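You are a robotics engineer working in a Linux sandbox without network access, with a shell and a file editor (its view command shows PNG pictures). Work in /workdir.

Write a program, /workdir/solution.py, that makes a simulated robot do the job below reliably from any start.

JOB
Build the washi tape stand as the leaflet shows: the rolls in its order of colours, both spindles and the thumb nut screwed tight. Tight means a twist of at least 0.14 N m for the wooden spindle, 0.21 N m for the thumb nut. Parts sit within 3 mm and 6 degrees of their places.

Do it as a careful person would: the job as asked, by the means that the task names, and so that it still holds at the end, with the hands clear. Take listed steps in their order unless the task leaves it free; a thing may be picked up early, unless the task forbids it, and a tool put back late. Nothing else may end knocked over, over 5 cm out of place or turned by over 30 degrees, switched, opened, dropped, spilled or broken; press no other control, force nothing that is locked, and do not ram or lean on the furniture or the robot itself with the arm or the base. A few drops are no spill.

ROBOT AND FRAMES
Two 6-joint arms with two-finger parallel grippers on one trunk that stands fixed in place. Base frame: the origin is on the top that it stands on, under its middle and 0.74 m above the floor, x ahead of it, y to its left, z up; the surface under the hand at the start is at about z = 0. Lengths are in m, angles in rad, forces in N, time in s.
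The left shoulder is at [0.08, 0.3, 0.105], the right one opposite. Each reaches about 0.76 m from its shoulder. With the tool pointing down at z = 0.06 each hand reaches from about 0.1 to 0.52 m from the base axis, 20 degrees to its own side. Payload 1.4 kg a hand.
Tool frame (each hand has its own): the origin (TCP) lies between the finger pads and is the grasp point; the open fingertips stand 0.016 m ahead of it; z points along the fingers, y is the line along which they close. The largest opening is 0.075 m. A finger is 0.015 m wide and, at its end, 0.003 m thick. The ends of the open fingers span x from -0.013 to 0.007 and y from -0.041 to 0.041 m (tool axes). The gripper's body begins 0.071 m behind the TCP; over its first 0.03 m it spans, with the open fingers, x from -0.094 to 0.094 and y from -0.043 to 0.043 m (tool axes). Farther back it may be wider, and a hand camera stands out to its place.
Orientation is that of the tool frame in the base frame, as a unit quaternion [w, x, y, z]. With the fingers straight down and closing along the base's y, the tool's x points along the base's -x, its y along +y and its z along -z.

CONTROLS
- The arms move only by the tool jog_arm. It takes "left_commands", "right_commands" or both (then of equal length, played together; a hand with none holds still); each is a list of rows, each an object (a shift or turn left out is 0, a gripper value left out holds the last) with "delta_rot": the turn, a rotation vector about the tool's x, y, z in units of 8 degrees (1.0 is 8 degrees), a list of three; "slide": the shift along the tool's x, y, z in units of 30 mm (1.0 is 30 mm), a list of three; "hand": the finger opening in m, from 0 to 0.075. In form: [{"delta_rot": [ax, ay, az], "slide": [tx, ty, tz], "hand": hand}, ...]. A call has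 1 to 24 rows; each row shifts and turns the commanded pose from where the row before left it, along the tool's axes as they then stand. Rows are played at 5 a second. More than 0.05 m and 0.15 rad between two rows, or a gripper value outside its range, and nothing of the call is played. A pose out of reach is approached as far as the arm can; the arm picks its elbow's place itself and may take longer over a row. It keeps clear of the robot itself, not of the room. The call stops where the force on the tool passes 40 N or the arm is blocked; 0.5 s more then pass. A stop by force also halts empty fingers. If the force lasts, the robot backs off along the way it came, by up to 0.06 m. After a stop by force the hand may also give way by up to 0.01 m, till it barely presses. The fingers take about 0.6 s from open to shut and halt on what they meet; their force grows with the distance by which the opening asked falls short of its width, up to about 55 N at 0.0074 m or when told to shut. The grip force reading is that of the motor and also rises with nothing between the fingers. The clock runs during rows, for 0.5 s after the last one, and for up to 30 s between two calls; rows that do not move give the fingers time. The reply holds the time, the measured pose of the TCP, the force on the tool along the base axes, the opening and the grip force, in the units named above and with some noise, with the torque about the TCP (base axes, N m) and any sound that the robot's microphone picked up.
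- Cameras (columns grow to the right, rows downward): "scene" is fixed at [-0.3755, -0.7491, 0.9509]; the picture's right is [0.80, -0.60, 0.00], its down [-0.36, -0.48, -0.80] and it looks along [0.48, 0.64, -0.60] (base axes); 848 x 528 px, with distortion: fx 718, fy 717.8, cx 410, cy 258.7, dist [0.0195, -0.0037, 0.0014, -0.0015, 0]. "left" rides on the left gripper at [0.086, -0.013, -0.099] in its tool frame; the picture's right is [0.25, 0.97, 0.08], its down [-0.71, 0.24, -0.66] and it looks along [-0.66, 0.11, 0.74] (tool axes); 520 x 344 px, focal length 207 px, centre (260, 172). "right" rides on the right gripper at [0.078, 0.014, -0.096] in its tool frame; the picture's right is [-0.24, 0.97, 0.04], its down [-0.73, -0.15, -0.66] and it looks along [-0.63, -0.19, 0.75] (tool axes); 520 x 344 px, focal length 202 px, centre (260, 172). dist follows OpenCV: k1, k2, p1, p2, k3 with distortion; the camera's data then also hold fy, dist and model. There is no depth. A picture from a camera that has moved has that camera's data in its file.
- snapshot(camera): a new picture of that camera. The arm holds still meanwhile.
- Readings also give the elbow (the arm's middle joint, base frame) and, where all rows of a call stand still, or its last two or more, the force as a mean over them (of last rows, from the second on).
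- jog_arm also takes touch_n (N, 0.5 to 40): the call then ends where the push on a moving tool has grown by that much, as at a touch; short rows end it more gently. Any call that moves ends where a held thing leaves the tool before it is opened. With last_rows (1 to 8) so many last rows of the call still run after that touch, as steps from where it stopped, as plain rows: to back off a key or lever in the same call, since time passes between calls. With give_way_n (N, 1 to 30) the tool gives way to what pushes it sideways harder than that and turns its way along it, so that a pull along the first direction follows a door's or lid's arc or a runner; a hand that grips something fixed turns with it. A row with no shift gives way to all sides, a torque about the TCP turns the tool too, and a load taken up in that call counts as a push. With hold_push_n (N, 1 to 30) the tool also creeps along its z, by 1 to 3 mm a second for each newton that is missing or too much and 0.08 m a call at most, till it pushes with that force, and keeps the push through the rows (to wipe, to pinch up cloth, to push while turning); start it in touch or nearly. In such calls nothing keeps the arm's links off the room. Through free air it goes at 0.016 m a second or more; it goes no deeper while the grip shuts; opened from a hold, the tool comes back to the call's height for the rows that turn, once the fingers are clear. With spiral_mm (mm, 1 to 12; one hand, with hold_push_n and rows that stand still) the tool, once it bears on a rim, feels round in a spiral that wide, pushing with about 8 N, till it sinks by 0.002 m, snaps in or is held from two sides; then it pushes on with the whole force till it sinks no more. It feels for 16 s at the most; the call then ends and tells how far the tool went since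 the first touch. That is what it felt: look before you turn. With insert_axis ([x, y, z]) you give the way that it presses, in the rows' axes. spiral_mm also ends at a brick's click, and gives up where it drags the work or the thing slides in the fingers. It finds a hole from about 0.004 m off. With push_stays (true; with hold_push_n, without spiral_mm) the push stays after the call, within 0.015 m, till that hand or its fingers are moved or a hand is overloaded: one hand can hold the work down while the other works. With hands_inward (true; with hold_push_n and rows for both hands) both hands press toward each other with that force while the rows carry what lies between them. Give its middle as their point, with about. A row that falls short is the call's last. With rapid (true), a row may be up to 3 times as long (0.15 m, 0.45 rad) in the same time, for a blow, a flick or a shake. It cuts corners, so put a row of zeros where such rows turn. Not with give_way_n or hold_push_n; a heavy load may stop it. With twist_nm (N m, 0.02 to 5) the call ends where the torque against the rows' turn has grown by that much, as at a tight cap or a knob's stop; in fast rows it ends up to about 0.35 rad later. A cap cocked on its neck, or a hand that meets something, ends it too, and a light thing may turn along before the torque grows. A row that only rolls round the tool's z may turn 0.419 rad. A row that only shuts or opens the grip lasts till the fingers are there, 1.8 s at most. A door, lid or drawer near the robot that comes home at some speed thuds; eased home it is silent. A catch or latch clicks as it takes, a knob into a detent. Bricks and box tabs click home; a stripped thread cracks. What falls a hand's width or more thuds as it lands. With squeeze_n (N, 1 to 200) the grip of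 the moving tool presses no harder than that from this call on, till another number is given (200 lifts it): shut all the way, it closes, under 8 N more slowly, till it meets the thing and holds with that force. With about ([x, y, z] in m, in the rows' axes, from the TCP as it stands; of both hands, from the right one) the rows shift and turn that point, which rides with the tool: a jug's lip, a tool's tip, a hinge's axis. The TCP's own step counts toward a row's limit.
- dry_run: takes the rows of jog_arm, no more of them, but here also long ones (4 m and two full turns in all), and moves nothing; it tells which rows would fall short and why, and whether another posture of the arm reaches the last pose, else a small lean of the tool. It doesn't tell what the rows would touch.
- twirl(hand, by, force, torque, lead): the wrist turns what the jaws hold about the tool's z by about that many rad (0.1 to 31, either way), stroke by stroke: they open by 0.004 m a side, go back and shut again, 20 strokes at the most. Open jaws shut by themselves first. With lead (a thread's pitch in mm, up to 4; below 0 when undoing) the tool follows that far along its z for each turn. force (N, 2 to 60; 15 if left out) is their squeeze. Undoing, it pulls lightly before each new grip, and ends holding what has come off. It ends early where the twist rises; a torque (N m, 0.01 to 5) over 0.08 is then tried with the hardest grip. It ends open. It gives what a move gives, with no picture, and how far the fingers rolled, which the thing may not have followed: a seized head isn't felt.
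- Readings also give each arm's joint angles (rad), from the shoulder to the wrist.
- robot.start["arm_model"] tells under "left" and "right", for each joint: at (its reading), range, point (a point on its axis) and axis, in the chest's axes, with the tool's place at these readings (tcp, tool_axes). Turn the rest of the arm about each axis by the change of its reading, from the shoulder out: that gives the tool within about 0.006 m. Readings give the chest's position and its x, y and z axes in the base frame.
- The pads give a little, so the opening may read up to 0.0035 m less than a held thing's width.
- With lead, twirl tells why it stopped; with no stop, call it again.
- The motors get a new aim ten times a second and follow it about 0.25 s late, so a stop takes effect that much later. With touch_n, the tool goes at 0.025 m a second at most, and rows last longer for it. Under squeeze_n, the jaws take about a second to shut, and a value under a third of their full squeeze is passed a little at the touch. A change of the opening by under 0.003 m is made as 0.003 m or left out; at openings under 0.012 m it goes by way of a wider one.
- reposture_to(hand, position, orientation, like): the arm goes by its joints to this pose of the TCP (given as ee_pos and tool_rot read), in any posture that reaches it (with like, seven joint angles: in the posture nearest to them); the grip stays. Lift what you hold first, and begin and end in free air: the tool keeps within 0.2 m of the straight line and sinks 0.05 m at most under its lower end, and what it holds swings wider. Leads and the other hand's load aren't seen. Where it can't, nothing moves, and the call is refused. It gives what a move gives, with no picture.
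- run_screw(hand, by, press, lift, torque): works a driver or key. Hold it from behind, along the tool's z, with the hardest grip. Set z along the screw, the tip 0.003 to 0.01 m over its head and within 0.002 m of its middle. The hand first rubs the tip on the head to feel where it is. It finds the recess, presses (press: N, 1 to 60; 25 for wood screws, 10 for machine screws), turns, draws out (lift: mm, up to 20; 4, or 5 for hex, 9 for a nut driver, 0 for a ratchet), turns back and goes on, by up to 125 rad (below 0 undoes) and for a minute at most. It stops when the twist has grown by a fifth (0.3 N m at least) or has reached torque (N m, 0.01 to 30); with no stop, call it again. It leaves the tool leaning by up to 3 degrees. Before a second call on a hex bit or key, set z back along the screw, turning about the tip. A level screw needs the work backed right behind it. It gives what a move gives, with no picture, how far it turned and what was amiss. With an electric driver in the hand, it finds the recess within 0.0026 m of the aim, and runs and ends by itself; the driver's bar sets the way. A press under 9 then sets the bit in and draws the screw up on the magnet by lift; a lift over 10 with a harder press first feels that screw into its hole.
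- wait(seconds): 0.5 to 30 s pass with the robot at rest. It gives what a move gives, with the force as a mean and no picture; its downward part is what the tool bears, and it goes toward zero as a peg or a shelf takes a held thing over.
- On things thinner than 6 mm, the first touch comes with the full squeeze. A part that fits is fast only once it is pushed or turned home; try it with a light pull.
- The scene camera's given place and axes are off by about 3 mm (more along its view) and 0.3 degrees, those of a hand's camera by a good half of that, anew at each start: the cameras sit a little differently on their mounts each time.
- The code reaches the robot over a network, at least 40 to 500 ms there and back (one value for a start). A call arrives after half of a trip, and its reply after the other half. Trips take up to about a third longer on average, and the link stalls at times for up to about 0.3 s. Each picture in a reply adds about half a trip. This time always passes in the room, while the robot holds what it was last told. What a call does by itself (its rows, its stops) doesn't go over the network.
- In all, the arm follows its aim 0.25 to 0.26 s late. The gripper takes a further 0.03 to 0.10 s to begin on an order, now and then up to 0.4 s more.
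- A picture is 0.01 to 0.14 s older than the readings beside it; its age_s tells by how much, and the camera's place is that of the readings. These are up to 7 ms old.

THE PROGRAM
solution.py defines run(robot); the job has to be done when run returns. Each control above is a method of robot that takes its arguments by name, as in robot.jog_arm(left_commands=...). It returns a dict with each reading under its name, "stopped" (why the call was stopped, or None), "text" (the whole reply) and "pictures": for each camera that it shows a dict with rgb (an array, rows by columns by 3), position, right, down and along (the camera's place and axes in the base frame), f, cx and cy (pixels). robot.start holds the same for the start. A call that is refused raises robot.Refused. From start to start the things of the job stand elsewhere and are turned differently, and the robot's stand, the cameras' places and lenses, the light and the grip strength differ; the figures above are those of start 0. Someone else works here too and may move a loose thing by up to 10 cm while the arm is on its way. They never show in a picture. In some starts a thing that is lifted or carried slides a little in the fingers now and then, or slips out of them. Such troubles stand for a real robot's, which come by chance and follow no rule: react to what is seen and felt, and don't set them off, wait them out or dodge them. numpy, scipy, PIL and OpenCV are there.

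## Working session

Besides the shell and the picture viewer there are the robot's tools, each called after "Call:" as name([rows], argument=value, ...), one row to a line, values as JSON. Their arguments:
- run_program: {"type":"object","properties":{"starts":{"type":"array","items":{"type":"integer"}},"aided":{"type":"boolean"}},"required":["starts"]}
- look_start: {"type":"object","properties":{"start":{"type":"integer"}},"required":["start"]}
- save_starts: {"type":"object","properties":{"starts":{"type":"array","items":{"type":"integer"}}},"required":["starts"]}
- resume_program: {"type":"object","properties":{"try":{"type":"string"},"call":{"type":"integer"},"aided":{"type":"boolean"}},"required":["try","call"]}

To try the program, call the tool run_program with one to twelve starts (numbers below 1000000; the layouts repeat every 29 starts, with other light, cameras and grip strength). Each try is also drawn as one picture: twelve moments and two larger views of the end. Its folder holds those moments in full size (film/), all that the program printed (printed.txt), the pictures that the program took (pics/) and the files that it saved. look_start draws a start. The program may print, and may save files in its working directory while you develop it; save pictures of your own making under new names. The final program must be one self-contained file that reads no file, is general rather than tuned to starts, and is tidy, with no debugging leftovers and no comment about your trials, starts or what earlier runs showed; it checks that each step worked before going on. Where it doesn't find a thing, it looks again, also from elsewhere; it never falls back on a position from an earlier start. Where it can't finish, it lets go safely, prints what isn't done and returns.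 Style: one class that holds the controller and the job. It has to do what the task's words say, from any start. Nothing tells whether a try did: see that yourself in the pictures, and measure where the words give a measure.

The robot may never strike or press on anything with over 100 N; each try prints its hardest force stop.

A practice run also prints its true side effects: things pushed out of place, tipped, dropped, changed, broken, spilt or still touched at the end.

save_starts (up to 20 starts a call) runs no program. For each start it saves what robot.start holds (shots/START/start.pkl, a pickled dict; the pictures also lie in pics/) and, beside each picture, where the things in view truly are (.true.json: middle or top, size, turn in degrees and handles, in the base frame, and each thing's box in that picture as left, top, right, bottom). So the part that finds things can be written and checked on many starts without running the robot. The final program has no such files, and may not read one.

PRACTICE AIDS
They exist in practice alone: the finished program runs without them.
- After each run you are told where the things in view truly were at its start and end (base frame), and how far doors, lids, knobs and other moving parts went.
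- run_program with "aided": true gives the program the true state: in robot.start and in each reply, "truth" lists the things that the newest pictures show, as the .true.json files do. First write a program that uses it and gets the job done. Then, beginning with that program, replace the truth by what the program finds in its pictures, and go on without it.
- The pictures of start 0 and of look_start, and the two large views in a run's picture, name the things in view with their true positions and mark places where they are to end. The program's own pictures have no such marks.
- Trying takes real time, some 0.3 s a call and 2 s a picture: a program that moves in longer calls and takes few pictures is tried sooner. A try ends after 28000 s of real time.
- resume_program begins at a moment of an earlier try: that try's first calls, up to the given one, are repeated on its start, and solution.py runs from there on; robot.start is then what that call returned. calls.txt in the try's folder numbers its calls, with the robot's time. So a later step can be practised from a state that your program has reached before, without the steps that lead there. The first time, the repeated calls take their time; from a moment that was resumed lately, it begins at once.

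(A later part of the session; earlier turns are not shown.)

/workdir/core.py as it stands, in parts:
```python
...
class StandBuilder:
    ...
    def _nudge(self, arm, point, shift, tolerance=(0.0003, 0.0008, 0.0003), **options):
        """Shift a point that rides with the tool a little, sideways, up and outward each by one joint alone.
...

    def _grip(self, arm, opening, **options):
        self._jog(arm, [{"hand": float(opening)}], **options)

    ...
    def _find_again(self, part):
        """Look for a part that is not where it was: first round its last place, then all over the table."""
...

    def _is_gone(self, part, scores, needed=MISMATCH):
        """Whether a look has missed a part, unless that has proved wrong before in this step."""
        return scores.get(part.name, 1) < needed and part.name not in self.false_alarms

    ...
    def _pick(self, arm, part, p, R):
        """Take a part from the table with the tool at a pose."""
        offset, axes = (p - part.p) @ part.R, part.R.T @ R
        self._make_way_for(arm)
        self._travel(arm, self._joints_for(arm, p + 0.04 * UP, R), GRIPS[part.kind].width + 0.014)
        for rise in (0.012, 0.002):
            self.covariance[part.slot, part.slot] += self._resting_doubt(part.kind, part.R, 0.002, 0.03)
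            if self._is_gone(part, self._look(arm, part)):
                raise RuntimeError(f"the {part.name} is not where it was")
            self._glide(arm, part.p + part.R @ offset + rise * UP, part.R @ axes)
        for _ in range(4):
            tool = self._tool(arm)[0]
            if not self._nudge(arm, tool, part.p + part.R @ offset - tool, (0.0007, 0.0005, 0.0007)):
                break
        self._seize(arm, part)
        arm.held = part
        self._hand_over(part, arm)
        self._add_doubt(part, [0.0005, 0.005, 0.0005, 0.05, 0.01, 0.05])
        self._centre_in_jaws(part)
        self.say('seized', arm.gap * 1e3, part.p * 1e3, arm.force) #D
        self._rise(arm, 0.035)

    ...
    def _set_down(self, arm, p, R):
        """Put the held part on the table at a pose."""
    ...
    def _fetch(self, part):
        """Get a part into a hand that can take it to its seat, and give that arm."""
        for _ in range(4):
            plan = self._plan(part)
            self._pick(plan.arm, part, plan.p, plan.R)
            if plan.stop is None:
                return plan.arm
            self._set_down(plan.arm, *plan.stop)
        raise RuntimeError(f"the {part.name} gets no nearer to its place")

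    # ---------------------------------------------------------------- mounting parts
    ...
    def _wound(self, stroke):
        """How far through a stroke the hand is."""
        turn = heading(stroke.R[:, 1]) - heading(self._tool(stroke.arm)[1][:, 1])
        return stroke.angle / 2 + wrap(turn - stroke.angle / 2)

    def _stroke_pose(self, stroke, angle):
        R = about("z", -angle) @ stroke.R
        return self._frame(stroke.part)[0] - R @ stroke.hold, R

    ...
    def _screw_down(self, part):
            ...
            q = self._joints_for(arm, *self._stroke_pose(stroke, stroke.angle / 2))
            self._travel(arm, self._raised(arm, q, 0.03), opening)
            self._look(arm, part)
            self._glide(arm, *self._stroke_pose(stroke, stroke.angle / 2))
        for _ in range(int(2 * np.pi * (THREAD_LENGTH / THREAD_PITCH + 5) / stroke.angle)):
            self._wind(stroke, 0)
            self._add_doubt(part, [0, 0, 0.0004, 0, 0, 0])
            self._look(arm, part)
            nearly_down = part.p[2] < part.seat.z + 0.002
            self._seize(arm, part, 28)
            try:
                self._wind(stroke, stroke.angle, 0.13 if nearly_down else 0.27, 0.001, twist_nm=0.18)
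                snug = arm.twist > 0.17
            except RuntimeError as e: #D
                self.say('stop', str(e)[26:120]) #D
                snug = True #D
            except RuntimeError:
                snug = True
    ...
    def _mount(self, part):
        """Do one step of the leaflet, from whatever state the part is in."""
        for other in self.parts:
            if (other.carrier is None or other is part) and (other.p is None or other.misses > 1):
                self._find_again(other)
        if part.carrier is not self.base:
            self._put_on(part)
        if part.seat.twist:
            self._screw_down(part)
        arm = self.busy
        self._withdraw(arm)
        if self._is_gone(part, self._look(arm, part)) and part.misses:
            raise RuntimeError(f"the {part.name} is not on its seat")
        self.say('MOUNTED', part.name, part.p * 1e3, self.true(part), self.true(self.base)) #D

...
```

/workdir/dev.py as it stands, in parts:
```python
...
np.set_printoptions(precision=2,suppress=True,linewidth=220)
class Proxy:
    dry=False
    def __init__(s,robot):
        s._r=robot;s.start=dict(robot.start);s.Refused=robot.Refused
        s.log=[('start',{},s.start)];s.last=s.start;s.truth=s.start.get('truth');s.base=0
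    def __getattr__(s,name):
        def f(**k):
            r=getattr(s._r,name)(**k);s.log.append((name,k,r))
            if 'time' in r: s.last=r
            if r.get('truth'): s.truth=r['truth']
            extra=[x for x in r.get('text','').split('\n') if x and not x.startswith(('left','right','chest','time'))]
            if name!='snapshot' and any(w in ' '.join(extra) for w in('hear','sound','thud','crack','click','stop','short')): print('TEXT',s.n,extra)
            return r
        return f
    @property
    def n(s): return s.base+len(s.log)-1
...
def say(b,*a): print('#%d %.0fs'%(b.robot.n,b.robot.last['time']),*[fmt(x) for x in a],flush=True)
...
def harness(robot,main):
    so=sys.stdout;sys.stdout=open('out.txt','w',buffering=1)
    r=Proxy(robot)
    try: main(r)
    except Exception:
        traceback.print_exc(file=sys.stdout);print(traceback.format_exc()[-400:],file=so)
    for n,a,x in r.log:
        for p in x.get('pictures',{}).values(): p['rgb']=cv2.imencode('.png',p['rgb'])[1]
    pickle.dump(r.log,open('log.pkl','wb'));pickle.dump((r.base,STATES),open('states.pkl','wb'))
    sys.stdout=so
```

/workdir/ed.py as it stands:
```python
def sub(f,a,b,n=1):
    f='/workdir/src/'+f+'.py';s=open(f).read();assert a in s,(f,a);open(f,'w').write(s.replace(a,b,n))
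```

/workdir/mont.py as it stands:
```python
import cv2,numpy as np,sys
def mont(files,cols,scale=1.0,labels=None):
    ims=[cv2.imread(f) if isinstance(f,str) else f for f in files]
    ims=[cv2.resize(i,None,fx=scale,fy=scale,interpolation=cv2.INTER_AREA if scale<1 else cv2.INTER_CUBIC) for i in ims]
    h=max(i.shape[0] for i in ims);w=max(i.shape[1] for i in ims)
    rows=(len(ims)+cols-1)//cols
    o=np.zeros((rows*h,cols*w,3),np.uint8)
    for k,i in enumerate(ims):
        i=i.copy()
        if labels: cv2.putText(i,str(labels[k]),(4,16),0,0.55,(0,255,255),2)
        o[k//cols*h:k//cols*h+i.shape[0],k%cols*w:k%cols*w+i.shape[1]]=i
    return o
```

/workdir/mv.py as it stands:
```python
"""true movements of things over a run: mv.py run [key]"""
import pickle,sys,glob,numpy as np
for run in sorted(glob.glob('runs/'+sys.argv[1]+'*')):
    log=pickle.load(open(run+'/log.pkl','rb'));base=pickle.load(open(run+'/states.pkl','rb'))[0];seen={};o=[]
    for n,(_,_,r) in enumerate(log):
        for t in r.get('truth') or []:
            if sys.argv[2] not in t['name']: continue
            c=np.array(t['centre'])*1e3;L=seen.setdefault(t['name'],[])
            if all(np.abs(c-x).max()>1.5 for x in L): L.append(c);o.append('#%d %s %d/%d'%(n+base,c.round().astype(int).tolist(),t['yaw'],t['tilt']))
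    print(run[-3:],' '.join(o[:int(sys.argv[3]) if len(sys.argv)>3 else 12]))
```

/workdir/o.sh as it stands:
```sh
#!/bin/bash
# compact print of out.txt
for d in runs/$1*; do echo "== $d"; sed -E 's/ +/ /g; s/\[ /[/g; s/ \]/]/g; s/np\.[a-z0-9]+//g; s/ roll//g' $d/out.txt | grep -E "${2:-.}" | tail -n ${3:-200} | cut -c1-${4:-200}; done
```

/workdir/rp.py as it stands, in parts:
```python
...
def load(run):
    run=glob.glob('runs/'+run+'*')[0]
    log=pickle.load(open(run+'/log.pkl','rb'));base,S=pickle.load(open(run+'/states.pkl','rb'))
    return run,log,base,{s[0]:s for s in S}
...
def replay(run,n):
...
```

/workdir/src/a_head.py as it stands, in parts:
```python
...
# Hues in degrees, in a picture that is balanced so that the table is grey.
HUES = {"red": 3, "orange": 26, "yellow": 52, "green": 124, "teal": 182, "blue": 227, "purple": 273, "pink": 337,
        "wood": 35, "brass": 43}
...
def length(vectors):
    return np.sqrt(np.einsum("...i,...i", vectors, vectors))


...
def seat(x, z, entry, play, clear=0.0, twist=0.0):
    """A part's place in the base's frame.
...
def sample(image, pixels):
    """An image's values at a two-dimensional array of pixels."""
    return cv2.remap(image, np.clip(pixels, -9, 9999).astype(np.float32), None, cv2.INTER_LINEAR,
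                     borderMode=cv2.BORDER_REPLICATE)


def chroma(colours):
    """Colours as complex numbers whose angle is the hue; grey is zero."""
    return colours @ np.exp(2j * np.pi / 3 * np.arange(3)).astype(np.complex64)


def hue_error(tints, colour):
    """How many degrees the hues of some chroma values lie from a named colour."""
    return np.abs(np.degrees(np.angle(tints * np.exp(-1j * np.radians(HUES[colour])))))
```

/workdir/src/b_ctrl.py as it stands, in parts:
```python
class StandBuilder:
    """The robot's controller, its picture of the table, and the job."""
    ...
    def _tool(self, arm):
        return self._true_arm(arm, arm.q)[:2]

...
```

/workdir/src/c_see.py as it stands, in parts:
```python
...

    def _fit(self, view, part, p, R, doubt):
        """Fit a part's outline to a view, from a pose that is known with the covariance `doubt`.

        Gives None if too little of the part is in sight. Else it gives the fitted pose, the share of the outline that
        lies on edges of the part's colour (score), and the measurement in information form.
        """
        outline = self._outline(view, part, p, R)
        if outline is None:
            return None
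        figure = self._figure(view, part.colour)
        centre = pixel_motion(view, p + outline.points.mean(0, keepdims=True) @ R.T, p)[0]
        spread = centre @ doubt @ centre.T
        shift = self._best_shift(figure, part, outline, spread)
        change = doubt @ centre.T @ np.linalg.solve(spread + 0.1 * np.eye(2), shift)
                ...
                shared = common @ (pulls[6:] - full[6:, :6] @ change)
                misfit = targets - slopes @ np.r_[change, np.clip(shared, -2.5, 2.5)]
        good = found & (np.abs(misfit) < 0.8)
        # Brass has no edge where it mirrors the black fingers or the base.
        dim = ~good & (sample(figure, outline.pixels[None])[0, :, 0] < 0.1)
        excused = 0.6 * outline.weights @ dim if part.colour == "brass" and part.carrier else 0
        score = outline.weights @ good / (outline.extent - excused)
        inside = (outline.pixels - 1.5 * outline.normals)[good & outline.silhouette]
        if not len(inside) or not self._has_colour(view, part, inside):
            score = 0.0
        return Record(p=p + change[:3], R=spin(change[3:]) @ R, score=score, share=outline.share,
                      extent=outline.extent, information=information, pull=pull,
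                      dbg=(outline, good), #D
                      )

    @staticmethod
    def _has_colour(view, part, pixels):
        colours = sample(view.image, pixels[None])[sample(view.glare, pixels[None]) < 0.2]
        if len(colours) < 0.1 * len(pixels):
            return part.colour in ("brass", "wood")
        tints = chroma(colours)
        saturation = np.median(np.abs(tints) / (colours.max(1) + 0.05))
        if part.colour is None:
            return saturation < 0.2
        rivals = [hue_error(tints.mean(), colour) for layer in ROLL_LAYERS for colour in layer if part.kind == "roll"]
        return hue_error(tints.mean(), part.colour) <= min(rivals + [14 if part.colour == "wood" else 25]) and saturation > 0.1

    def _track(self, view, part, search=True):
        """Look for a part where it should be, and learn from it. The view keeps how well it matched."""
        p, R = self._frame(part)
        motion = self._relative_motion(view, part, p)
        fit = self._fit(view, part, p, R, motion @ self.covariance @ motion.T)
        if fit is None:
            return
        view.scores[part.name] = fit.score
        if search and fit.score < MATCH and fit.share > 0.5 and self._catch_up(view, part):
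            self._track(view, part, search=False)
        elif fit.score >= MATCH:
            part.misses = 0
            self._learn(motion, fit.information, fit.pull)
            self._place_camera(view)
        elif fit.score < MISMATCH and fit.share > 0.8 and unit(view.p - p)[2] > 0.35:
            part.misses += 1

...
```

View /workdir/tmp/m1.jpg

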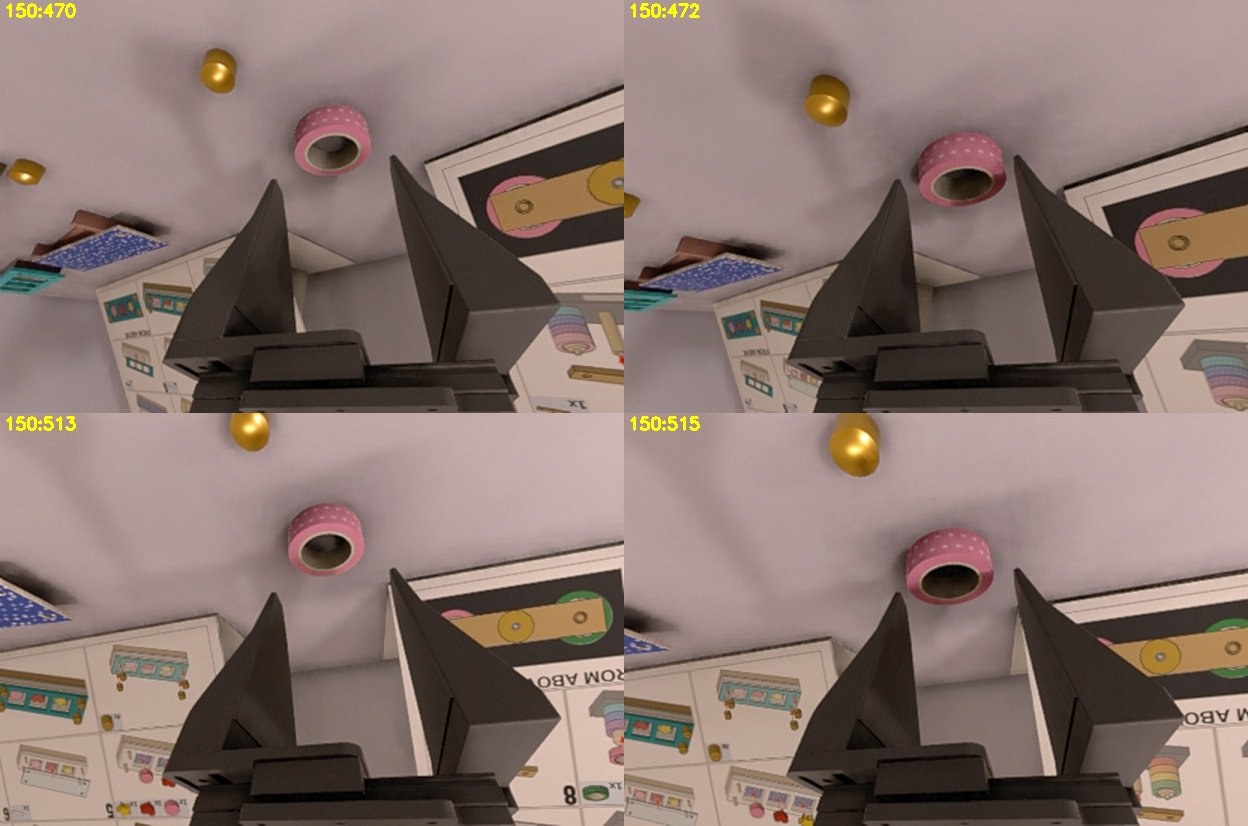

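```bash
cd /workdir && export OMP_NUM_THREADS=1; python3 - <<'E'
import pickle,numpy as np
np.set_printoptions(precision=2,suppress=True)
log=pickle.load(open('runs/021_start163/log.pkl','rb'))
for n in range(646,651):
    r=log[n][2];print(n,r.get('left_joint angles'),[x[:250] for x in r['text'].split('\n') if 'short' in x or 'meet' in x],{k:v for k,v in log[n][1].items() if 'comm' not in k})
    for row in log[n][1].get('left_commands',[]): print('   ',np.array(row.get('slide',0))*30,np.array(row.get('delta_rot',0))*8)
E
cat rp.py
```

```text
646 [0.702, 0.529, 0.0, 1.152, 1.456, 1.414, -1.923] [] {}
    [ -2.96   3.4  -14.38] [-1.24  1.42 -0.45]
647 [0.702, 0.513, 0.0, 1.152, 1.454, 1.421, -1.923] [] {}
    0 0
648 [0.721, 0.721, 0.0, 0.857, 1.461, 1.524, -0.59] [] {'rapid': True}
    [-4.44  0.04 15.06] [ -1.92   5.57 -14.9 ]
    [ 1.02 -1.92  8.33] [  2.05   0.39 -15.39]
    [0.79 0.09 0.38] [  0.01   0.17 -15.31]
    [-0.59 -0.04  0.3 ] [ -0.     0.17 -15.11]
    [-0.6   0.07  0.14] [ -0.02   0.16 -15.11]
649 None [] {'camera': 'left'}
650 [0.73, 0.726, 0.0, 0.846, 1.438, 1.497, -0.576] [] {'squeeze_n': 28}
    0 0
"""replay of logged looks"""
import glob,functools
from dev import *
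from mont import mont
@functools.lru_cache(3)
def load(run):
    run=glob.glob('runs/'+run+'*')[0]
    log=pickle.load(open(run+'/log.pkl','rb'));base,S=pickle.load(open(run+'/states.pkl','rb'))
    return run,log,base,{s[0]:s for s in S}
def dec(pic): return dict(pic,rgb=cv2.imdecode(pic['rgb'],1))
@functools.lru_cache(3)
def builder(run):
    run,log,base,S=load(run)
    n,b=pickle.load(open(sorted(glob.glob(run+'/ck_*.pkl'))[0],'rb'))
    for part in b.parts: part.shape=SHAPES[part.kind]
    return b
def replay(run,n):
    b=builder(run);run,log,base,S=load(run)
    _,p,R,gap,poses,seen,sc=S[n]
    k=n-base
    while 'left_ee_pos' not in log[k][2]: k-=1
    b._read(log[k][2])
    (cam,pic),=log[n-base][2]['pictures'].items()
    for part in b.parts:
        part.carrier=None;part.p,part.R=poses.get(part.name,(None,np.eye(3)))
    v=b._make_view(cam,dec(pic));v.p,v.R=p,R
    return b,v,sc
def draw(v,fits,box,z=3):
    im=(255*np.clip(v.image*0.7,0,1)**0.8).astype(np.uint8)[...,::-1]
    im=cv2.resize(im,None,fx=z,fy=z,interpolation=cv2.INTER_CUBIC)
    for f in fits:
        if f:
            o,good=f.dbg
            for u,g in zip(o.pixels,good): cv2.circle(im,tuple((u*z+z/2).astype(int).tolist()),1,(0,255,0) if g else (0,0,255),-1)
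    return im[z*box[1]:z*box[3],z*box[0]:z*box[2]]
if __name__=='__main__':
    ims=[];names=[]
    for item in sys.argv[1].split():
        run,n,key=item.split(':');b,v,sc=replay(run,int(n))
        P=[p for p in b.parts if key in p.name]
        fits=[b._fit(v,p,p.p,p.R,np.diag([.001,.001,.001,.02,.02,.02])**2) for p in P]
        c=np.clip(project(v,P[0].p+P[0].R@P[0].shape.middle).astype(int),65,[455,279]).tolist()
        ims.append(draw(v,fits,[c[0]-65,c[1]-65,c[0]+65,c[1]+65]));names.append(n+' '+' '.join('%.2f'%f.score for f in fits if f))
    cv2.imwrite('tmp/m1.jpg',mont(ims,min(4,len(ims)),1,names))
```

```bash
cd /workdir && export OMP_NUM_THREADS=1 OPENBLAS_NUM_THREADS=1; cat > g15.py <<'E'
from rp import *
import collections
REC=[]
def hc(view,part,pixels):
    colours = sample(view.image, pixels[None])[sample(view.glare, pixels[None]) < 0.2]
    if len(colours)>3:
        t=chroma(colours);REC.append((np.degrees(np.angle(t.mean()*np.exp(-1j*np.radians(HUES[part.colour])))),np.median(np.abs(t)/(colours.max(1)+0.05)),np.median(colours.max(1))))
    return True
StandBuilder._has_colour=staticmethod(hc)
for run in sys.argv[1].split():
    _,log,base,S=load(run);D=collections.defaultdict(list)
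    for n in list(S)[::2]:
        b,v,sc=replay(run,n)
        for p in b.parts:
            if p.name in sc and p.colour in('red','pink','orange','yellow','wood','brass') and p.p is not None:
                REC.clear();f=b._fit(v,p,p.p,p.R,np.diag([.001,.001,.001,.01,.01,.01])**2)
                if f and f.score>0.72 and REC: D[p.colour].append(REC[0]+(p.p[2],))
    pickle.dump(dict(D),open('tmp/col_%s.pkl'%run[-3:],'wb'))
    print(run[-3:],*['%s h%d..%d s%.2f..%.2f'%(c[:3],*np.percentile(np.array(D[c])[:,0],[0,100]),*np.percentile(np.array(D[c])[:,1],[0,100])) for c in ('red','pink','orange','yellow','wood','brass') if D[c]],sep=' | ')
E
(python3 g15.py '021_start150 021_start153 021_start158 021_start161 020_start125' > tmp/a.txt & python3 g15.py '021_start163 021_start164 021_start169 020_start131 020_start133' > tmp/b.txt; wait); cat tmp/a.txt tmp/b.txt
```

```text
150 | red h2..5 s0.52..0.76 | pin h7..13 s0.29..0.41 | ora h-2..10 s0.60..0.73 | yel h-1..0 s0.61..0.76 | woo h-1..5 s0.25..0.48 | bra h-8..1 s0.34..0.69
153 | red h1..9 s0.44..0.69 | pin h-1..4 s0.27..0.33 | ora h-2..6 s0.52..0.65 | yel h-3..-1 s0.39..0.65 | woo h-5..4 s0.29..0.44 | bra h-10..20 s0.27..0.55
158 | red h-6..-3 s0.31..0.61 | pin h-10..2 s0.13..0.37 | ora h-11..3 s0.31..0.61 | yel h-10..-2 s0.40..0.64 | woo h-1..3 s0.24..0.38 | bra h-15..0 s0.21..0.64
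161 | red h1..5 s0.50..0.74 | pin h-1..9 s0.26..0.37 | ora h-3..2 s0.53..0.68 | yel h-2..-1 s0.50..0.73 | woo h-8..3 s0.27..0.46 | bra h-11..2 s0.35..0.73
125 | red h-1..6 s0.52..0.72 | pin h-3..2 s0.24..0.32 | ora h-3..3 s0.51..0.67 | yel h-3..2 s0.53..0.70 | woo h-4..4 s0.23..0.40 | bra h-7..0 s0.31..0.61
163 | red h1..13 s0.54..0.73 | pin h5..11 s0.25..0.39 | ora h-1..3 s0.44..0.70 | yel h-2..1 s0.47..0.71 | woo h-1..5 s0.24..0.45 | bra h-9..0 s0.28..0.61
164 | red h-4..0 s0.49..0.78 | pin h-7..3 s0.31..0.36 | ora h-8..1 s0.41..0.70 | yel h-7..-3 s0.52..0.77 | woo h-10..1 s0.23..0.46 | bra h-5..1 s0.29..0.71
169 | red h-4..7 s0.35..0.62 | pin h-17..2 s0.15..0.32 | ora h-4..0 s0.43..0.60 | yel h-4..9 s0.40..0.65 | woo h-10..2 s0.21..0.33 | bra h-7..2 s0.26..0.53
131 | red h-8..12 s0.39..0.58 | pin h-21..5 s0.15..0.31 | ora h-5..3 s0.39..0.59 | yel h-6..3 s0.41..0.64 | woo h-6..2 s0.24..0.39 | bra h-10..18 s0.10..0.54
133 | red h-3..11 s0.40..0.67 | pin h-7..7 s0.24..0.31 | ora h-6..0 s0.42..0.69 | yel h-6..-2 s0.48..0.65 | woo h-15..4 s0.22..0.41 | bra h-12..-1 s0.27..0.60
```

```bash
cd /workdir && export OMP_NUM_THREADS=1 && python3 - <<'E'
from ed import sub
sub('a_head','"red": 3,','"red": 5,')
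sub('a_head','"pink": 337,','"pink": 338,')
sub('c_see','''    def _fit(self, view, part, p, R, doubt):
        """Fit a part's outline to a view, from a pose that is known with the covariance `doubt`.

        Gives None if too little of the part is in sight. Else it gives the fitted pose, the share of the outline that
        lies on edges of the part's colour (score), and the measurement in information form.
''','''    def _fit(self, view, part, p, R, doubt, hue_slack=0):
        """Fit a part's outline to a view, from a pose that is known with the covariance `doubt`.

        Gives None if too little of the part is in sight. Else it gives the fitted pose, the share of the outline that
        lies on edges of the part's colour (score), and the measurement in information form.
''')
sub('c_see','self._has_colour(view, part, inside)','self._has_colour(view, part, inside, hue_slack)')
sub('c_see','def _has_colour(view, part, pixels):','def _has_colour(view, part, pixels, slack):')
sub('c_see','''        return hue_error(tints.mean(), part.colour) <= min(rivals + [14 if part.colour == "wood" else 25]) and saturation > 0.1
''','''        tolerance = min(rivals + [14 if part.colour == "wood" else 25]) + slack
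        return hue_error(tints.mean(), part.colour) <= tolerance and saturation > 0.1
''')
sub('c_see','motion @ self.covariance @ motion.T)','motion @ self.covariance @ motion.T, hue_slack=9)')
sub('h_mount','''            nearly_down = part.p[2] < part.seat.z + 0.002
''','''            self._settle(arm, self._stroke_pose(stroke, self._wound(stroke))[0], (0.003, 0.002, 0.003))
            nearly_down = part.p[2] < part.seat.z + 0.002
''')
sub('g_carry','''        for _ in range(4):
            tool = self._tool(arm)[0]
            if not self._nudge(arm, tool, part.p + part.R @ offset - tool, (0.0007, 0.0005, 0.0007)):
                break
''','''        self._settle(arm, part.p + part.R @ offset, (0.0007, 0.0005, 0.0007))
''')
sub('e_move','''    def _grip(self, arm''','''    def _settle(self, arm, p, tolerance):
        """Nudge the tool to a place that it has nearly reached."""
        for _ in range(4):
            tool = self._tool(arm)[0]
            if tolerance[0] > 0.001 and length(p - tool) > 0.003: self.say('settle', _, (p - tool) * 1e3) #D
            if not self._nudge(arm, tool, p - tool, tolerance):
                break

    def _grip(self, arm''')
sub('h_mount','''        for other in self.parts:
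            if (other.carrier is None or other is part) and (other.p is None or other.misses > 1):
                self._find_again(other)
''','''        self._find_missing(part)
''')
sub('f_survey','''    def _is_gone(self''','''    def _find_missing(self, needed):
        """Look for the loose parts, and for the one that is needed now, if they have been missed."""
        for part in self.parts:
            if (part.carrier is None or part is needed) and (part.p is None or part.misses > 1):
                self._find_again(part)

    def _is_gone(self''')
sub('g_carry','''            self._set_down(plan.arm, *plan.stop)
''','''            self._set_down(plan.arm, *plan.stop)
            self._find_missing(part)
''')
sub('g_carry','60)]','150)]')
d=open('dev.py').read()
d=d.replace("""            r=getattr(s._r,name)(**k);s.log.append((name,k,r))
""","""            r=getattr(s._r,name)(**k);s.log.append((name,k,packed(r)))
""").replace("s.log=[('start',{},s.start)]","s.log=[('start',{},packed(s.start))]").replace("""    for n,a,x in r.log:
        for p in x.get('pictures',{}).values(): p['rgb']=cv2.imencode('.png',p['rgb'])[1]
""","""    import resource;print('MEM',resource.getrusage(0).ru_maxrss//1024,'CPU',int(time.process_time()))
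""").replace("class Proxy:","def packed(r): return dict(r,pictures={c:dict(p,rgb=cv2.imencode('.png',p['rgb'])[1]) for c,p in r.get('pictures',{}).items()})\nclass Proxy:")
open('dev.py','w').write(d)
E
python3 build.py; python3 g9.py '[8,24]'; cat solution.py; df -h . | tail -1; du -sh runs
```

```text
unused own in _relative_motion
unused margin in _travel
unused self in _tool_for
8 lef:L90R52L0s149 rig:L90L45L7s149 gre:(25,8)L21 kee:(25,-8)L0 thu:(25,10)L7s239
24 lef:L90(25,17)R45L0s149 rig:L45L7s165 bra:(23,19)L7 tea:(25,11)L0 pin:L21 thu:(25,-11)L0s239
import sys,glob; sys.path.insert(0,'/workdir')
from dev import *
def main(r): StandBuilder(r).build()
def run(robot): harness(robot,main)
/dev/vda        252G   20G   62G  25% /
19G	runs
```

```bash
cd /workdir && rm -rf runs/00* runs/01[0-8]*/pics runs/019*/pics
```

```text
(no output)
```

Call:
run_program(starts=[167,145,147,149,165,153,169,148], aided=true)

```text
start 167: the program ran to its end; ended at 1507 s after 1170 calls; force stops 0; side effects: none; picture: runs/023_start167/film.png
truly, at the start (base frame, m): iron stand base middle [0.435, 0.019, 0.042], turned 177.0 degrees; red dotty washi roll middle [0.339, 0.284, -0.001], turned 145.0 degrees; orange dotty washi roll middle [0.42, 0.29, -0.001], turned -26.0 degrees; yellow dotty washi roll middle [0.457, 0.189, -0.001], turned -13.0 degrees; green dotty washi roll middle [0.247, 0.318, -0.001], turned -4.0 degrees; teal dotty washi roll middle [0.572, -0.128, -0.001], turned 167.0 degrees; blue dotty washi roll middle [0.242, -0.094, -0.001], turned -80.0 degrees; purple dotty washi roll middle [0.25, 0.196, -0.001], turned 22.0 degrees; pink dotty washi roll middle [0.379, -0.074, -0.001], turned -31.0 degrees; keeper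 bar middle [0.195, 0.253, -0.004], turned -1.0 degrees; wooden spindle middle [0.485, -0.069, 0.005], turned 1.0 degrees; thumb nut middle [0.344, 0.123, -0.002], turned 168.0 degrees; brass press cap middle [0.372, -0.311, -0.002], turned 147.0 degrees; brass press cap middle [0.442, -0.288, -0.002], turned 92.0 degrees; brass press cap middle [0.362, -0.21, -0.002], turned 71.0 degrees; starry backing board middle [0.463, -0.4, 0.005], turned -74.0 degrees
truly, at the end (base frame, m): iron stand base middle [0.436, 0.02, 0.042], turned 178.0 degrees; brass tube middle [0.436, 0.019, 0.042], turned -101.0 degrees; red dotty washi roll middle [0.485, 0.018, 0.017], turned 134.0 degrees; orange dotty washi roll middle [0.484, 0.017, 0.032], turned -43.0 degrees; yellow dotty washi roll middle [0.485, 0.019, 0.047], turned -45.0 degrees; green dotty washi roll middle [0.484, 0.017, 0.062], turned -82.0 degrees; teal dotty washi roll middle [0.388, 0.023, 0.017], turned 118.0 degrees; blue dotty washi roll middle [0.388, 0.022, 0.032], turned -33.0 degrees; purple dotty washi roll middle [0.388, 0.022, 0.047], turned 116.0 degrees; pink dotty washi roll middle [0.387, 0.022, 0.062], turned -18.0 degrees; keeper bar middle [0.435, 0.02, 0.079], turned -3.0 degrees; wooden spindle middle [0.388, 0.022, 0.046], turned 159.0 degrees; thumb nut middle [0.436, 0.02, 0.091], turned -100.0 degrees; pink disc charm middle [0.227, -0.368, -0.004], turned -121.0 degrees; yellow star charm middle [0.215, -0.317, -0.004], turned -136.0 degrees; plaque back middle [0.359, -0.44, 0.019], turned -87.0 degrees

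start 145: the program ran to its end; ended at 1396 s after 795 calls; force stops 0; side effects: none; picture: runs/023_start145/film.png
truly, at the start (base frame, m): iron stand base middle [0.383, 0.088, 0.051], turned -91.0 degrees; brass tube middle [0.196, 0.02, 0.032], turned -101.0 degrees; red dotty washi roll middle [0.306, -0.12, 0.007], turned -158.0 degrees; orange dotty washi roll middle [0.259, 0.18, 0.007], turned 52.0 degrees; yellow dotty washi roll middle [0.464, -0.144, 0.007], turned -161.0 degrees; green dotty washi roll middle [0.273, 0.089, 0.007], turned -131.0 degrees; teal dotty washi roll middle [0.317, 0.316, 0.007], turned 39.0 degrees; blue dotty washi roll middle [0.185, 0.305, 0.007], turned 26.0 degrees; purple dotty washi roll middle [0.403, -0.208, 0.007], turned -76.0 degrees; pink dotty washi roll middle [0.114, 0.121, 0.007], turned 125.0 degrees; keeper bar middle [0.439, 0.295, 0.005], turned -133.0 degrees; wooden spindle middle [0.469, 0.179, 0.014], turned -38.0 degrees; wooden spindle middle [0.456, 0.065, 0.014], turned -75.0 degrees; thumb nut middle [0.299, -0.038, 0.007], turned 114.0 degrees; brass press cap middle [0.419, -0.267, 0.006], turned 86.0 degrees; brass press cap middle [0.358, -0.277, 0.006], turned 116.0 degrees
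truly, at the end (base frame, m): iron stand base middle [0.383, 0.087, 0.051], turned -90.0 degrees; brass tube middle [0.383, 0.088, 0.05], turned -134.0 degrees; red dotty washi roll middle [0.383, 0.135, 0.025], turned 63.0 degrees; orange dotty washi roll middle [0.383, 0.135, 0.04], turned 44.0 degrees; yellow dotty washi roll middle [0.383, 0.135, 0.055], turned -98.0 degrees; green dotty washi roll middle [0.383, 0.135, 0.07], turned -123.0 degrees; teal dotty washi roll middle [0.384, 0.039, 0.025], turned 59.0 degrees; blue dotty washi roll middle [0.383, 0.04, 0.04], turned 45.0 degrees; purple dotty washi roll middle [0.383, 0.04, 0.055], turned -145.0 degrees; pink dotty washi roll middle [0.382, 0.039, 0.07], turned 127.0 degrees; keeper bar middle [0.383, 0.087, 0.087], turned 89.0 degrees; wooden spindle middle [0.384, 0.135, 0.054], turned 31.0 degrees; wooden spindle middle [0.383, 0.039, 0.054], turned 70.0 degrees; thumb nut middle [0.383, 0.087, 0.099], turned 88.0 degrees; plaque back middle [0.332, -0.483, 0.027], turned -89.0 degrees; red heart charm middle [0.274, -0.291, 0.004], turned -36.0 degrees

start 147: the program ran to its end; ended at 1445 s after 862 calls; force stops 0; side effects: none; picture: runs/023_start147/film.png
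truly, at the start (base frame, m): iron stand base middle [0.355, 0.038, 0.042], turned 67.0 degrees; brass tube middle [0.264, -0.013, 0.023], turned -75.0 degrees; red dotty washi roll middle [0.25, -0.133, -0.002], turned 77.0 degrees; orange dotty washi roll middle [0.329, -0.156, -0.002], turned -2.0 degrees; yellow dotty washi roll middle [0.214, 0.061, -0.002], turned 172.0 degrees; green dotty washi roll middle [0.375, -0.233, -0.002], turned -96.0 degrees; teal dotty washi roll middle [0.102, -0.153, -0.002], turned -46.0 degrees; blue dotty washi roll middle [0.461, 0.167, -0.002], turned -178.0 degrees; purple dotty washi roll middle [0.337, 0.223, -0.002], turned 57.0 degrees; pink dotty washi roll middle [0.465, 0.227, -0.002], turned -93.0 degrees; keeper bar middle [0.237, 0.167, -0.004], turned 69.0 degrees; wooden spindle middle [0.485, 0.063, 0.005], turned -129.0 degrees; wooden spindle middle [0.434, -0.171, 0.005], turned -129.0 degrees; thumb nut middle [0.108, -0.043, -0.002], turned -111.0 degrees; brass press cap middle [0.35, -0.327, -0.003], turned 101.0 degrees; brass press cap middle [0.303, -0.306, -0.003], turned 125.0 degrees
truly, at the end (base frame, m): iron stand base middle [0.355, 0.038, 0.042], turned 66.0 degrees; brass tube middle [0.355, 0.038, 0.041], turned -31.0 degrees; red dotty washi roll middle [0.337, -0.006, 0.016], turned 114.0 degrees; orange dotty washi roll middle [0.336, -0.006, 0.031], turned -14.0 degrees; yellow dotty washi roll middle [0.336, -0.006, 0.046], turned 178.0 degrees; green dotty washi roll middle [0.336, -0.007, 0.061], turned -27.0 degrees; teal dotty washi roll middle [0.375, 0.081, 0.016], turned -45.0 degrees; blue dotty washi roll middle [0.374, 0.082, 0.031], turned -96.0 degrees; purple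 dotty washi roll middle [0.375, 0.081, 0.046], turned 77.0 degrees; pink dotty washi roll middle [0.375, 0.082, 0.061], turned -101.0 degrees; keeper bar middle [0.355, 0.038, 0.078], turned 67.0 degrees; wooden spindle middle [0.375, 0.082, 0.046], turned -175.0 degrees; wooden spindle middle [0.336, -0.006, 0.046], turned 6.0 degrees; thumb nut middle [0.355, 0.038, 0.09], turned -87.0 degrees; pink disc charm middle [0.16, -0.389, -0.005], turned -49.0 degrees; plaque back middle [0.262, -0.497, 0.019], turned -97.0 degrees

start 149: the program ran to its end; ended at 444 s after 323 calls; force stops 0; side effects: none; picture: runs/023_start149/film.png
truly, at the start (base frame, m): iron stand base middle [0.347, 0.172, 0.049], turned -94.0 degrees; brass tube middle [0.218, 0.248, 0.031], turned -50.0 degrees; red dotty washi roll middle [0.166, 0.341, 0.006], turned 44.0 degrees; orange dotty washi roll middle [0.468, 0.283, 0.006], turned 30.0 degrees; yellow dotty washi roll middle [0.427, 0.11, 0.006], turned 102.0 degrees; green dotty washi roll middle [0.436, 0.201, 0.006], turned -41.0 degrees; teal dotty washi roll middle [0.224, 0.362, 0.006], turned 131.0 degrees; blue dotty washi roll middle [0.255, 0.008, 0.006], turned 159.0 degrees; purple dotty washi roll middle [0.306, -0.057, 0.006], turned -53.0 degrees; pink dotty washi roll middle [0.159, 0.459, 0.006], turned 9.0 degrees; keeper bar middle [0.345, 0.379, 0.004], turned -171.0 degrees; wooden spindle middle [0.144, 0.23, 0.013], turned -158.0 degrees; wooden spindle middle [0.198, 0.111, 0.013], turned 101.0 degrees; thumb nut middle [0.153, 0.03, 0.006], turned 22.0 degrees; starry backing board middle [0.366, -0.355, 0.014], turned -97.0 degrees; brass press cap middle [0.334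, -0.24, 0.005], turned 100.0 degrees
truly, at the end (base frame, m): iron stand base middle [0.347, 0.172, 0.049], turned -94.0 degrees; brass tube middle [0.218, 0.248, 0.031], turned -50.0 degrees; red dotty washi roll middle [0.166, 0.341, 0.006], turned 44.0 degrees; orange dotty washi roll middle [0.468, 0.283, 0.006], turned 30.0 degrees; yellow dotty washi roll middle [0.427, 0.11, 0.006], turned 102.0 degrees; green dotty washi roll middle [0.436, 0.201, 0.006], turned -41.0 degrees; teal dotty washi roll middle [0.224, 0.362, 0.006], turned 131.0 degrees; blue dotty washi roll middle [0.255, 0.008, 0.006], turned 159.0 degrees; purple dotty washi roll middle [0.306, -0.057, 0.006], turned -53.0 degrees; pink dotty washi roll middle [0.159, 0.459, 0.006], turned 9.0 degrees; keeper bar middle [0.345, 0.379, 0.004], turned -171.0 degrees; wooden spindle middle [0.144, 0.23, 0.013], turned -158.0 degrees; wooden spindle middle [0.351, 0.22, 0.053], turned -48.0 degrees; thumb nut middle [0.153, 0.03, 0.006], turned 22.0 degrees; thick spacer frame middle [0.163, -0.537, 0.018], turned -97.0 degrees; clear pane middle [0.252, -0.548, 0.014], turned -97.0 degrees

start 165: the program ran to its end; ended at 939 s after 655 calls; force stops 0; side effects: none; picture: runs/023_start165/film.png
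truly, at the start (base frame, m): iron stand base middle [0.267, 0.048, 0.043], turned 173.0 degrees; brass tube middle [0.219, -0.024, 0.024], turned -109.0 degrees; red dotty washi roll middle [0.34, 0.34, -0.001], turned -167.0 degrees; orange dotty washi roll middle [0.414, 0.277, -0.001], turned 120.0 degrees; yellow dotty washi roll middle [0.244, -0.104, -0.001], turned 64.0 degrees; green dotty washi roll middle [0.433, 0.116, -0.001], turned -112.0 degrees; teal dotty washi roll middle [0.107, -0.042, -0.001], turned 113.0 degrees; blue dotty washi roll middle [0.407, 0.002, -0.001], turned -53.0 degrees; purple dotty washi roll middle [0.364, -0.131, -0.001], turned -117.0 degrees; pink dotty washi roll middle [0.333, -0.206, -0.001], turned 146.0 degrees; keeper bar middle [0.212, 0.287, -0.003], turned -41.0 degrees; wooden spindle middle [0.179, 0.193, 0.006], turned 164.0 degrees; wooden spindle middle [0.333, 0.16, 0.006], turned -94.0 degrees; thumb nut middle [0.371, -0.058, -0.001], turned -102.0 degrees; brass press cap middle [0.397, -0.324, -0.002], turned 144.0 degrees; brass press cap middle [0.408, -0.256, -0.002], turned 90.0 degrees
truly, at the end (base frame, m): iron stand base middle [0.275, 0.03, 0.043], turned -175.0 degrees; orange dotty washi roll middle [0.323, 0.034, 0.032], turned 99.0 degrees; green dotty washi roll middle [0.322, 0.035, 0.062], turned -42.0 degrees; teal dotty washi roll middle [0.228, 0.025, 0.017], turned 95.0 degrees; blue dotty washi roll middle [0.227, 0.025, 0.032], turned 70.0 degrees; purple dotty washi roll middle [0.228, 0.026, 0.047], turned -159.0 degrees; pink dotty washi roll middle [0.228, 0.026, 0.062], turned -128.0 degrees; keeper bar middle [0.276, 0.03, 0.079], turned -174.0 degrees; wooden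 spindle middle [0.322, 0.034, 0.047], turned -132.0 degrees; wooden spindle middle [0.227, 0.026, 0.047], turned -66.0 degrees; thumb nut middle [0.275, 0.03, 0.091], turned 12.0 degrees; plaque back middle [0.289, -0.455, 0.02], turned -91.0 degrees; pink disc charm middle [0.154, -0.337, -0.004], turned -41.0 degrees; thick spacer frame middle [0.215, -0.658, 0.011], turned -91.0 degrees; yellow star charm middle [0.158, -0.267, -0.004], turned -107.0 degrees; red heart charm middle [0.243, -0.271, -0.004], turned -147.0 degrees

start 153: the program ran to its end; ended at 1017 s after 689 calls; force stops 0; side effects: none; picture: runs/023_start153/film.png
truly, at the start (base frame, m): iron stand base middle [0.33, 0.302, 0.045], turned -80.0 degrees; brass tube middle [0.241, 0.16, 0.026], turned -116.0 degrees; red dotty washi roll middle [0.325, 0.02, 0.002], turned 93.0 degrees; orange dotty washi roll middle [0.118, 0.511, 0.002], turned -73.0 degrees; yellow dotty washi roll middle [0.337, 0.536, 0.002], turned 77.0 degrees; green dotty washi roll middle [0.11, -0.01, 0.002], turned 49.0 degrees; teal dotty washi roll middle [0.311, 0.484, 0.002], turned 54.0 degrees; blue dotty washi roll middle [0.423, 0.344, 0.002], turned 10.0 degrees; purple dotty washi roll middle [0.421, 0.061, 0.002], turned -132.0 degrees; pink dotty washi roll middle [0.206, 0.126, 0.002], turned 142.0 degrees; keeper bar middle [0.141, 0.371, -0.001], turned 86.0 degrees; wooden spindle middle [0.336, 0.149, 0.008], turned 21.0 degrees; wooden spindle middle [0.449, 0.243, 0.008], turned -85.0 degrees; thumb nut middle [0.181, 0.201, 0.001], turned -179.0 degrees; starry backing board middle [0.381, -0.246, 0.01], turned -94.0 degrees; shaker plaque leaflet middle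 [0.571, -0.3, 0.127], turned -94.0 degrees
truly, at the end (base frame, m): iron stand base middle [0.329, 0.302, 0.045], turned -80.0 degrees; brass tube middle [0.329, 0.302, 0.044], turned -78.0 degrees; red dotty washi roll middle [0.321, 0.349, 0.02], turned -174.0 degrees; orange dotty washi roll middle [0.321, 0.349, 0.035], turned -134.0 degrees; yellow dotty washi roll middle [0.32, 0.349, 0.05], turned 72.0 degrees; green dotty washi roll middle [0.321, 0.349, 0.065], turned 42.0 degrees; teal dotty washi roll middle [0.337, 0.255, 0.02], turned -24.0 degrees; blue dotty washi roll middle [0.337, 0.255, 0.035], turned -77.0 degrees; purple dotty washi roll middle [0.337, 0.254, 0.05], turned -59.0 degrees; pink dotty washi roll middle [0.336, 0.255, 0.065], turned 174.0 degrees; keeper bar middle [0.33, 0.302, 0.082], turned 100.0 degrees; wooden spindle middle [0.32, 0.349, 0.049], turned 171.0 degrees; wooden spindle middle [0.337, 0.255, 0.049], turned 34.0 degrees; thumb nut middle [0.329, 0.302, 0.094], turned 17.0 degrees; thick spacer frame middle [0.186, -0.437, 0.013], turned -94.0 degrees; clear pane middle [0.276, -0.444, 0.01], turned -94.0 degrees

start 169: the program ran to its end; ended at 1054 s after 670 calls; force stops 0; side effects: none; picture: runs/023_start169/film.png
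truly, at the start (base frame, m): iron stand base middle [0.314, 0.346, 0.046], turned -68.0 degrees; brass tube middle [0.229, 0.274, 0.027], turned -112.0 degrees; red dotty washi roll middle [0.283, 0.605, 0.003], turned 143.0 degrees; orange dotty washi roll middle [0.196, 0.449, 0.003], turned 178.0 degrees; yellow dotty washi roll middle [0.248, 0.128, 0.003], turned 169.0 degrees; green dotty washi roll middle [0.452, 0.119, 0.003], turned -118.0 degrees; teal dotty washi roll middle [0.034, 0.485, 0.003], turned 8.0 degrees; blue dotty washi roll middle [0.349, 0.223, 0.003], turned -65.0 degrees; purple dotty washi roll middle [0.349, 0.478, 0.003], turned 170.0 degrees; pink dotty washi roll middle [0.431, 0.557, 0.003], turned -69.0 degrees; keeper bar middle [0.076, 0.592, 0.0], turned -179.0 degrees; wooden spindle middle [0.337, 0.586, 0.009], turned 81.0 degrees; wooden spindle middle [0.456, 0.267, 0.009], turned -135.0 degrees; thumb nut middle [0.126, 0.245, 0.002], turned -80.0 degrees; clear pane middle [0.366, -0.351, 0.011], turned -85.0 degrees; teal front frame middle [0.456, -0.344, 0.011], turned -85.0 degrees
truly, at the end (base frame, m): iron stand base middle [0.313, 0.346, 0.046], turned -67.0 degrees; brass tube middle [0.314, 0.347, 0.045], turned -118.0 degrees; red dotty washi roll middle [0.293, 0.39, 0.021], turned 144.0 degrees; orange dotty washi roll middle [0.294, 0.391, 0.036], turned 180.0 degrees; yellow dotty washi roll middle [0.294, 0.39, 0.051], turned -110.0 degrees; green dotty washi roll middle [0.294, 0.39, 0.066], turned -104.0 degrees; teal dotty washi roll middle [0.331, 0.303, 0.021], turned -132.0 degrees; blue dotty washi roll middle [0.332, 0.302, 0.036], turned 47.0 degrees; purple dotty washi roll middle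 [0.332, 0.301, 0.051], turned 81.0 degrees; pink dotty washi roll middle [0.331, 0.303, 0.066], turned -115.0 degrees; keeper bar middle [0.313, 0.346, 0.083], turned 113.0 degrees; wooden spindle middle [0.332, 0.302, 0.05], turned 81.0 degrees; wooden spindle middle [0.294, 0.39, 0.05], turned -31.0 degrees; thumb nut middle [0.313, 0.346, 0.095], turned 23.0 degrees; thick spacer frame middle [0.277, -0.359, 0.014], turned -85.0 degrees; clear pane middle [0.366, -0.351, 0.011], turned -85.0 degrees

start 148: the program ran to its end; ended at 1164 s after 850 calls; force stops 0; side effects: none; picture: runs/023_start148/film.png
truly, at the start (base frame, m): iron stand base middle [0.315, 0.083, 0.047], turned -72.0 degrees; brass tube middle [0.386, -0.017, 0.029], turned -108.0 degrees; red dotty washi roll middle [0.195, 0.025, 0.004], turned -3.0 degrees; orange dotty washi roll middle [0.239, 0.237, 0.004], turned 142.0 degrees; yellow dotty washi roll middle [0.387, 0.245, 0.004], turned 155.0 degrees; green dotty washi roll middle [0.365, -0.074, 0.004], turned 94.0 degrees; teal dotty washi roll middle [0.4, -0.197, 0.004], turned 142.0 degrees; blue dotty washi roll middle [0.17, 0.18, 0.004], turned -121.0 degrees; purple dotty washi roll middle [0.263, -0.051, 0.004], turned -32.0 degrees; pink dotty washi roll middle [0.257, -0.214, 0.004], turned -46.0 degrees; keeper bar middle [0.39, 0.315, 0.002], turned 176.0 degrees; wooden spindle middle [0.466, 0.043, 0.011], turned -160.0 degrees; wooden spindle middle [0.46, -0.035, 0.011], turned 138.0 degrees; thumb nut middle [0.465, 0.171, 0.004], turned -167.0 degrees; brass press cap middle [0.413, -0.281, 0.003], turned 71.0 degrees; brass press cap middle [0.453, -0.301, 0.003], turned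 116.0 degrees
truly, at the end (base frame, m): iron stand base middle [0.314, 0.082, 0.047], turned -72.0 degrees; brass tube middle [0.314, 0.082, 0.047], turned -154.0 degrees; red dotty washi roll middle [0.3, 0.127, 0.022], turned 126.0 degrees; orange dotty washi roll middle [0.3, 0.127, 0.037], turned 91.0 degrees; yellow dotty washi roll middle [0.299, 0.127, 0.052], turned -180.0 degrees; green dotty washi roll middle [0.299, 0.127, 0.067], turned 95.0 degrees; teal dotty washi roll middle [0.33, 0.038, 0.022], turned 74.0 degrees; blue dotty washi roll middle [0.329, 0.036, 0.037], turned -69.0 degrees; purple dotty washi roll middle [0.33, 0.037, 0.052], turned -9.0 degrees; pink dotty washi roll middle [0.33, 0.037, 0.067], turned 39.0 degrees; keeper bar middle [0.314, 0.082, 0.084], turned 108.0 degrees; wooden spindle middle [0.299, 0.128, 0.051], turned -72.0 degrees; wooden spindle middle [0.329, 0.037, 0.051], turned 40.0 degrees; thumb nut middle [0.314, 0.082, 0.096], turned -14.0 degrees; pink disc charm middle [0.253, -0.44, 0.001], turned -53.0 degrees; yellow star charm middle [0.201, -0.331, 0.001], turned -57.0 degrees
```

```bash
cd /workdir; for s in 167 145 147 165 153 169 148 149; do ./o.sh 023_start$s 'SETB|caught|tight |not tight|Gave|Trace|thud|crack|MEM' 12 130; grep -c "settle 0" runs/023_start$s/out.txt; grep -c "lined up" runs/023_start$s/out.txt; done; python3 mv.py 023_start165 base
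```

```text
== runs/023_start167
#501 717s SETBACK RuntimeError('the right spindle is not on its seat')
MEM 331 CPU 65
16
28
== runs/023_start145
#408 804s caught up base [-1.0 2.4 0.0] 2.35 0.59 0.82
MEM 254 CPU 56
7
23
== runs/023_start147
MEM 258 CPU 56
12
23
== runs/023_start165
#158 269s SETBACK RuntimeError('the right spindle is not where it was')
#639 919s not tightened [0.20 0.23 0.21 0.29 0.37 0.38 0.20 0.18 0.27 0.20]
MEM 277 CPU 58
2
13
== runs/023_start153
#541 788s SETBACK RuntimeError('no grasp takes the keeper bar to its place')
MEM 317 CPU 61
0
14
== runs/023_start169
#64 135s SETBACK RuntimeError('the left arm was stopped: stopped in row 3 (left hand): the held thing left the tool; the commanded
MEM 370 CPU 60
1
13
== runs/023_start148
#45 97s SETBACK RuntimeError('the right arm was stopped: stopped in row 21 (right hand): the held thing left the tool; the command
#50 107s caught up red [-7.0 6.0 0.0] 0.00 0.22 0.88
#50 107s caught up base [-6.6 4.5 -0.0] 0.13 0.43 0.98
#602 874s SETBACK RuntimeError('the keeper bar is not where it was')
#835 1148s not tightened [0.05 0.15 0.07 0.15 0.09 0.09 0.13 0.14 0.15 0.30]
MEM 314 CPU 69
2
18
== runs/023_start149
#186 300s SETBACK RuntimeError('no grasp takes the right spindle to its place')
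#205 317s SETBACK RuntimeError('no grasp takes the right spindle to its place')
#224 337s SETBACK RuntimeError('no grasp takes the right spindle to its place')
#244 359s SETBACK RuntimeError('no grasp takes the right spindle to its place')
#263 380s SETBACK RuntimeError('no grasp takes the right spindle to its place')
#282 402s SETBACK RuntimeError('no grasp takes the right spindle to its place')
#301 419s SETBACK RuntimeError('no grasp takes the right spindle to its place')
#320 434s SETBACK RuntimeError('no grasp takes the right spindle to its place')
#320 434s SETBACK RuntimeError('no grasp takes the right spindle to its place')
Gave up: no grasp takes the right spindle to its place. Not mounted, or not tight: right spindle, brass tube, red, teal, orange, b
MEM 300 CPU 62
0
2
165 #0 [267, 48, 43] 173/0 #655 [275, 30, 43] -175/0
```

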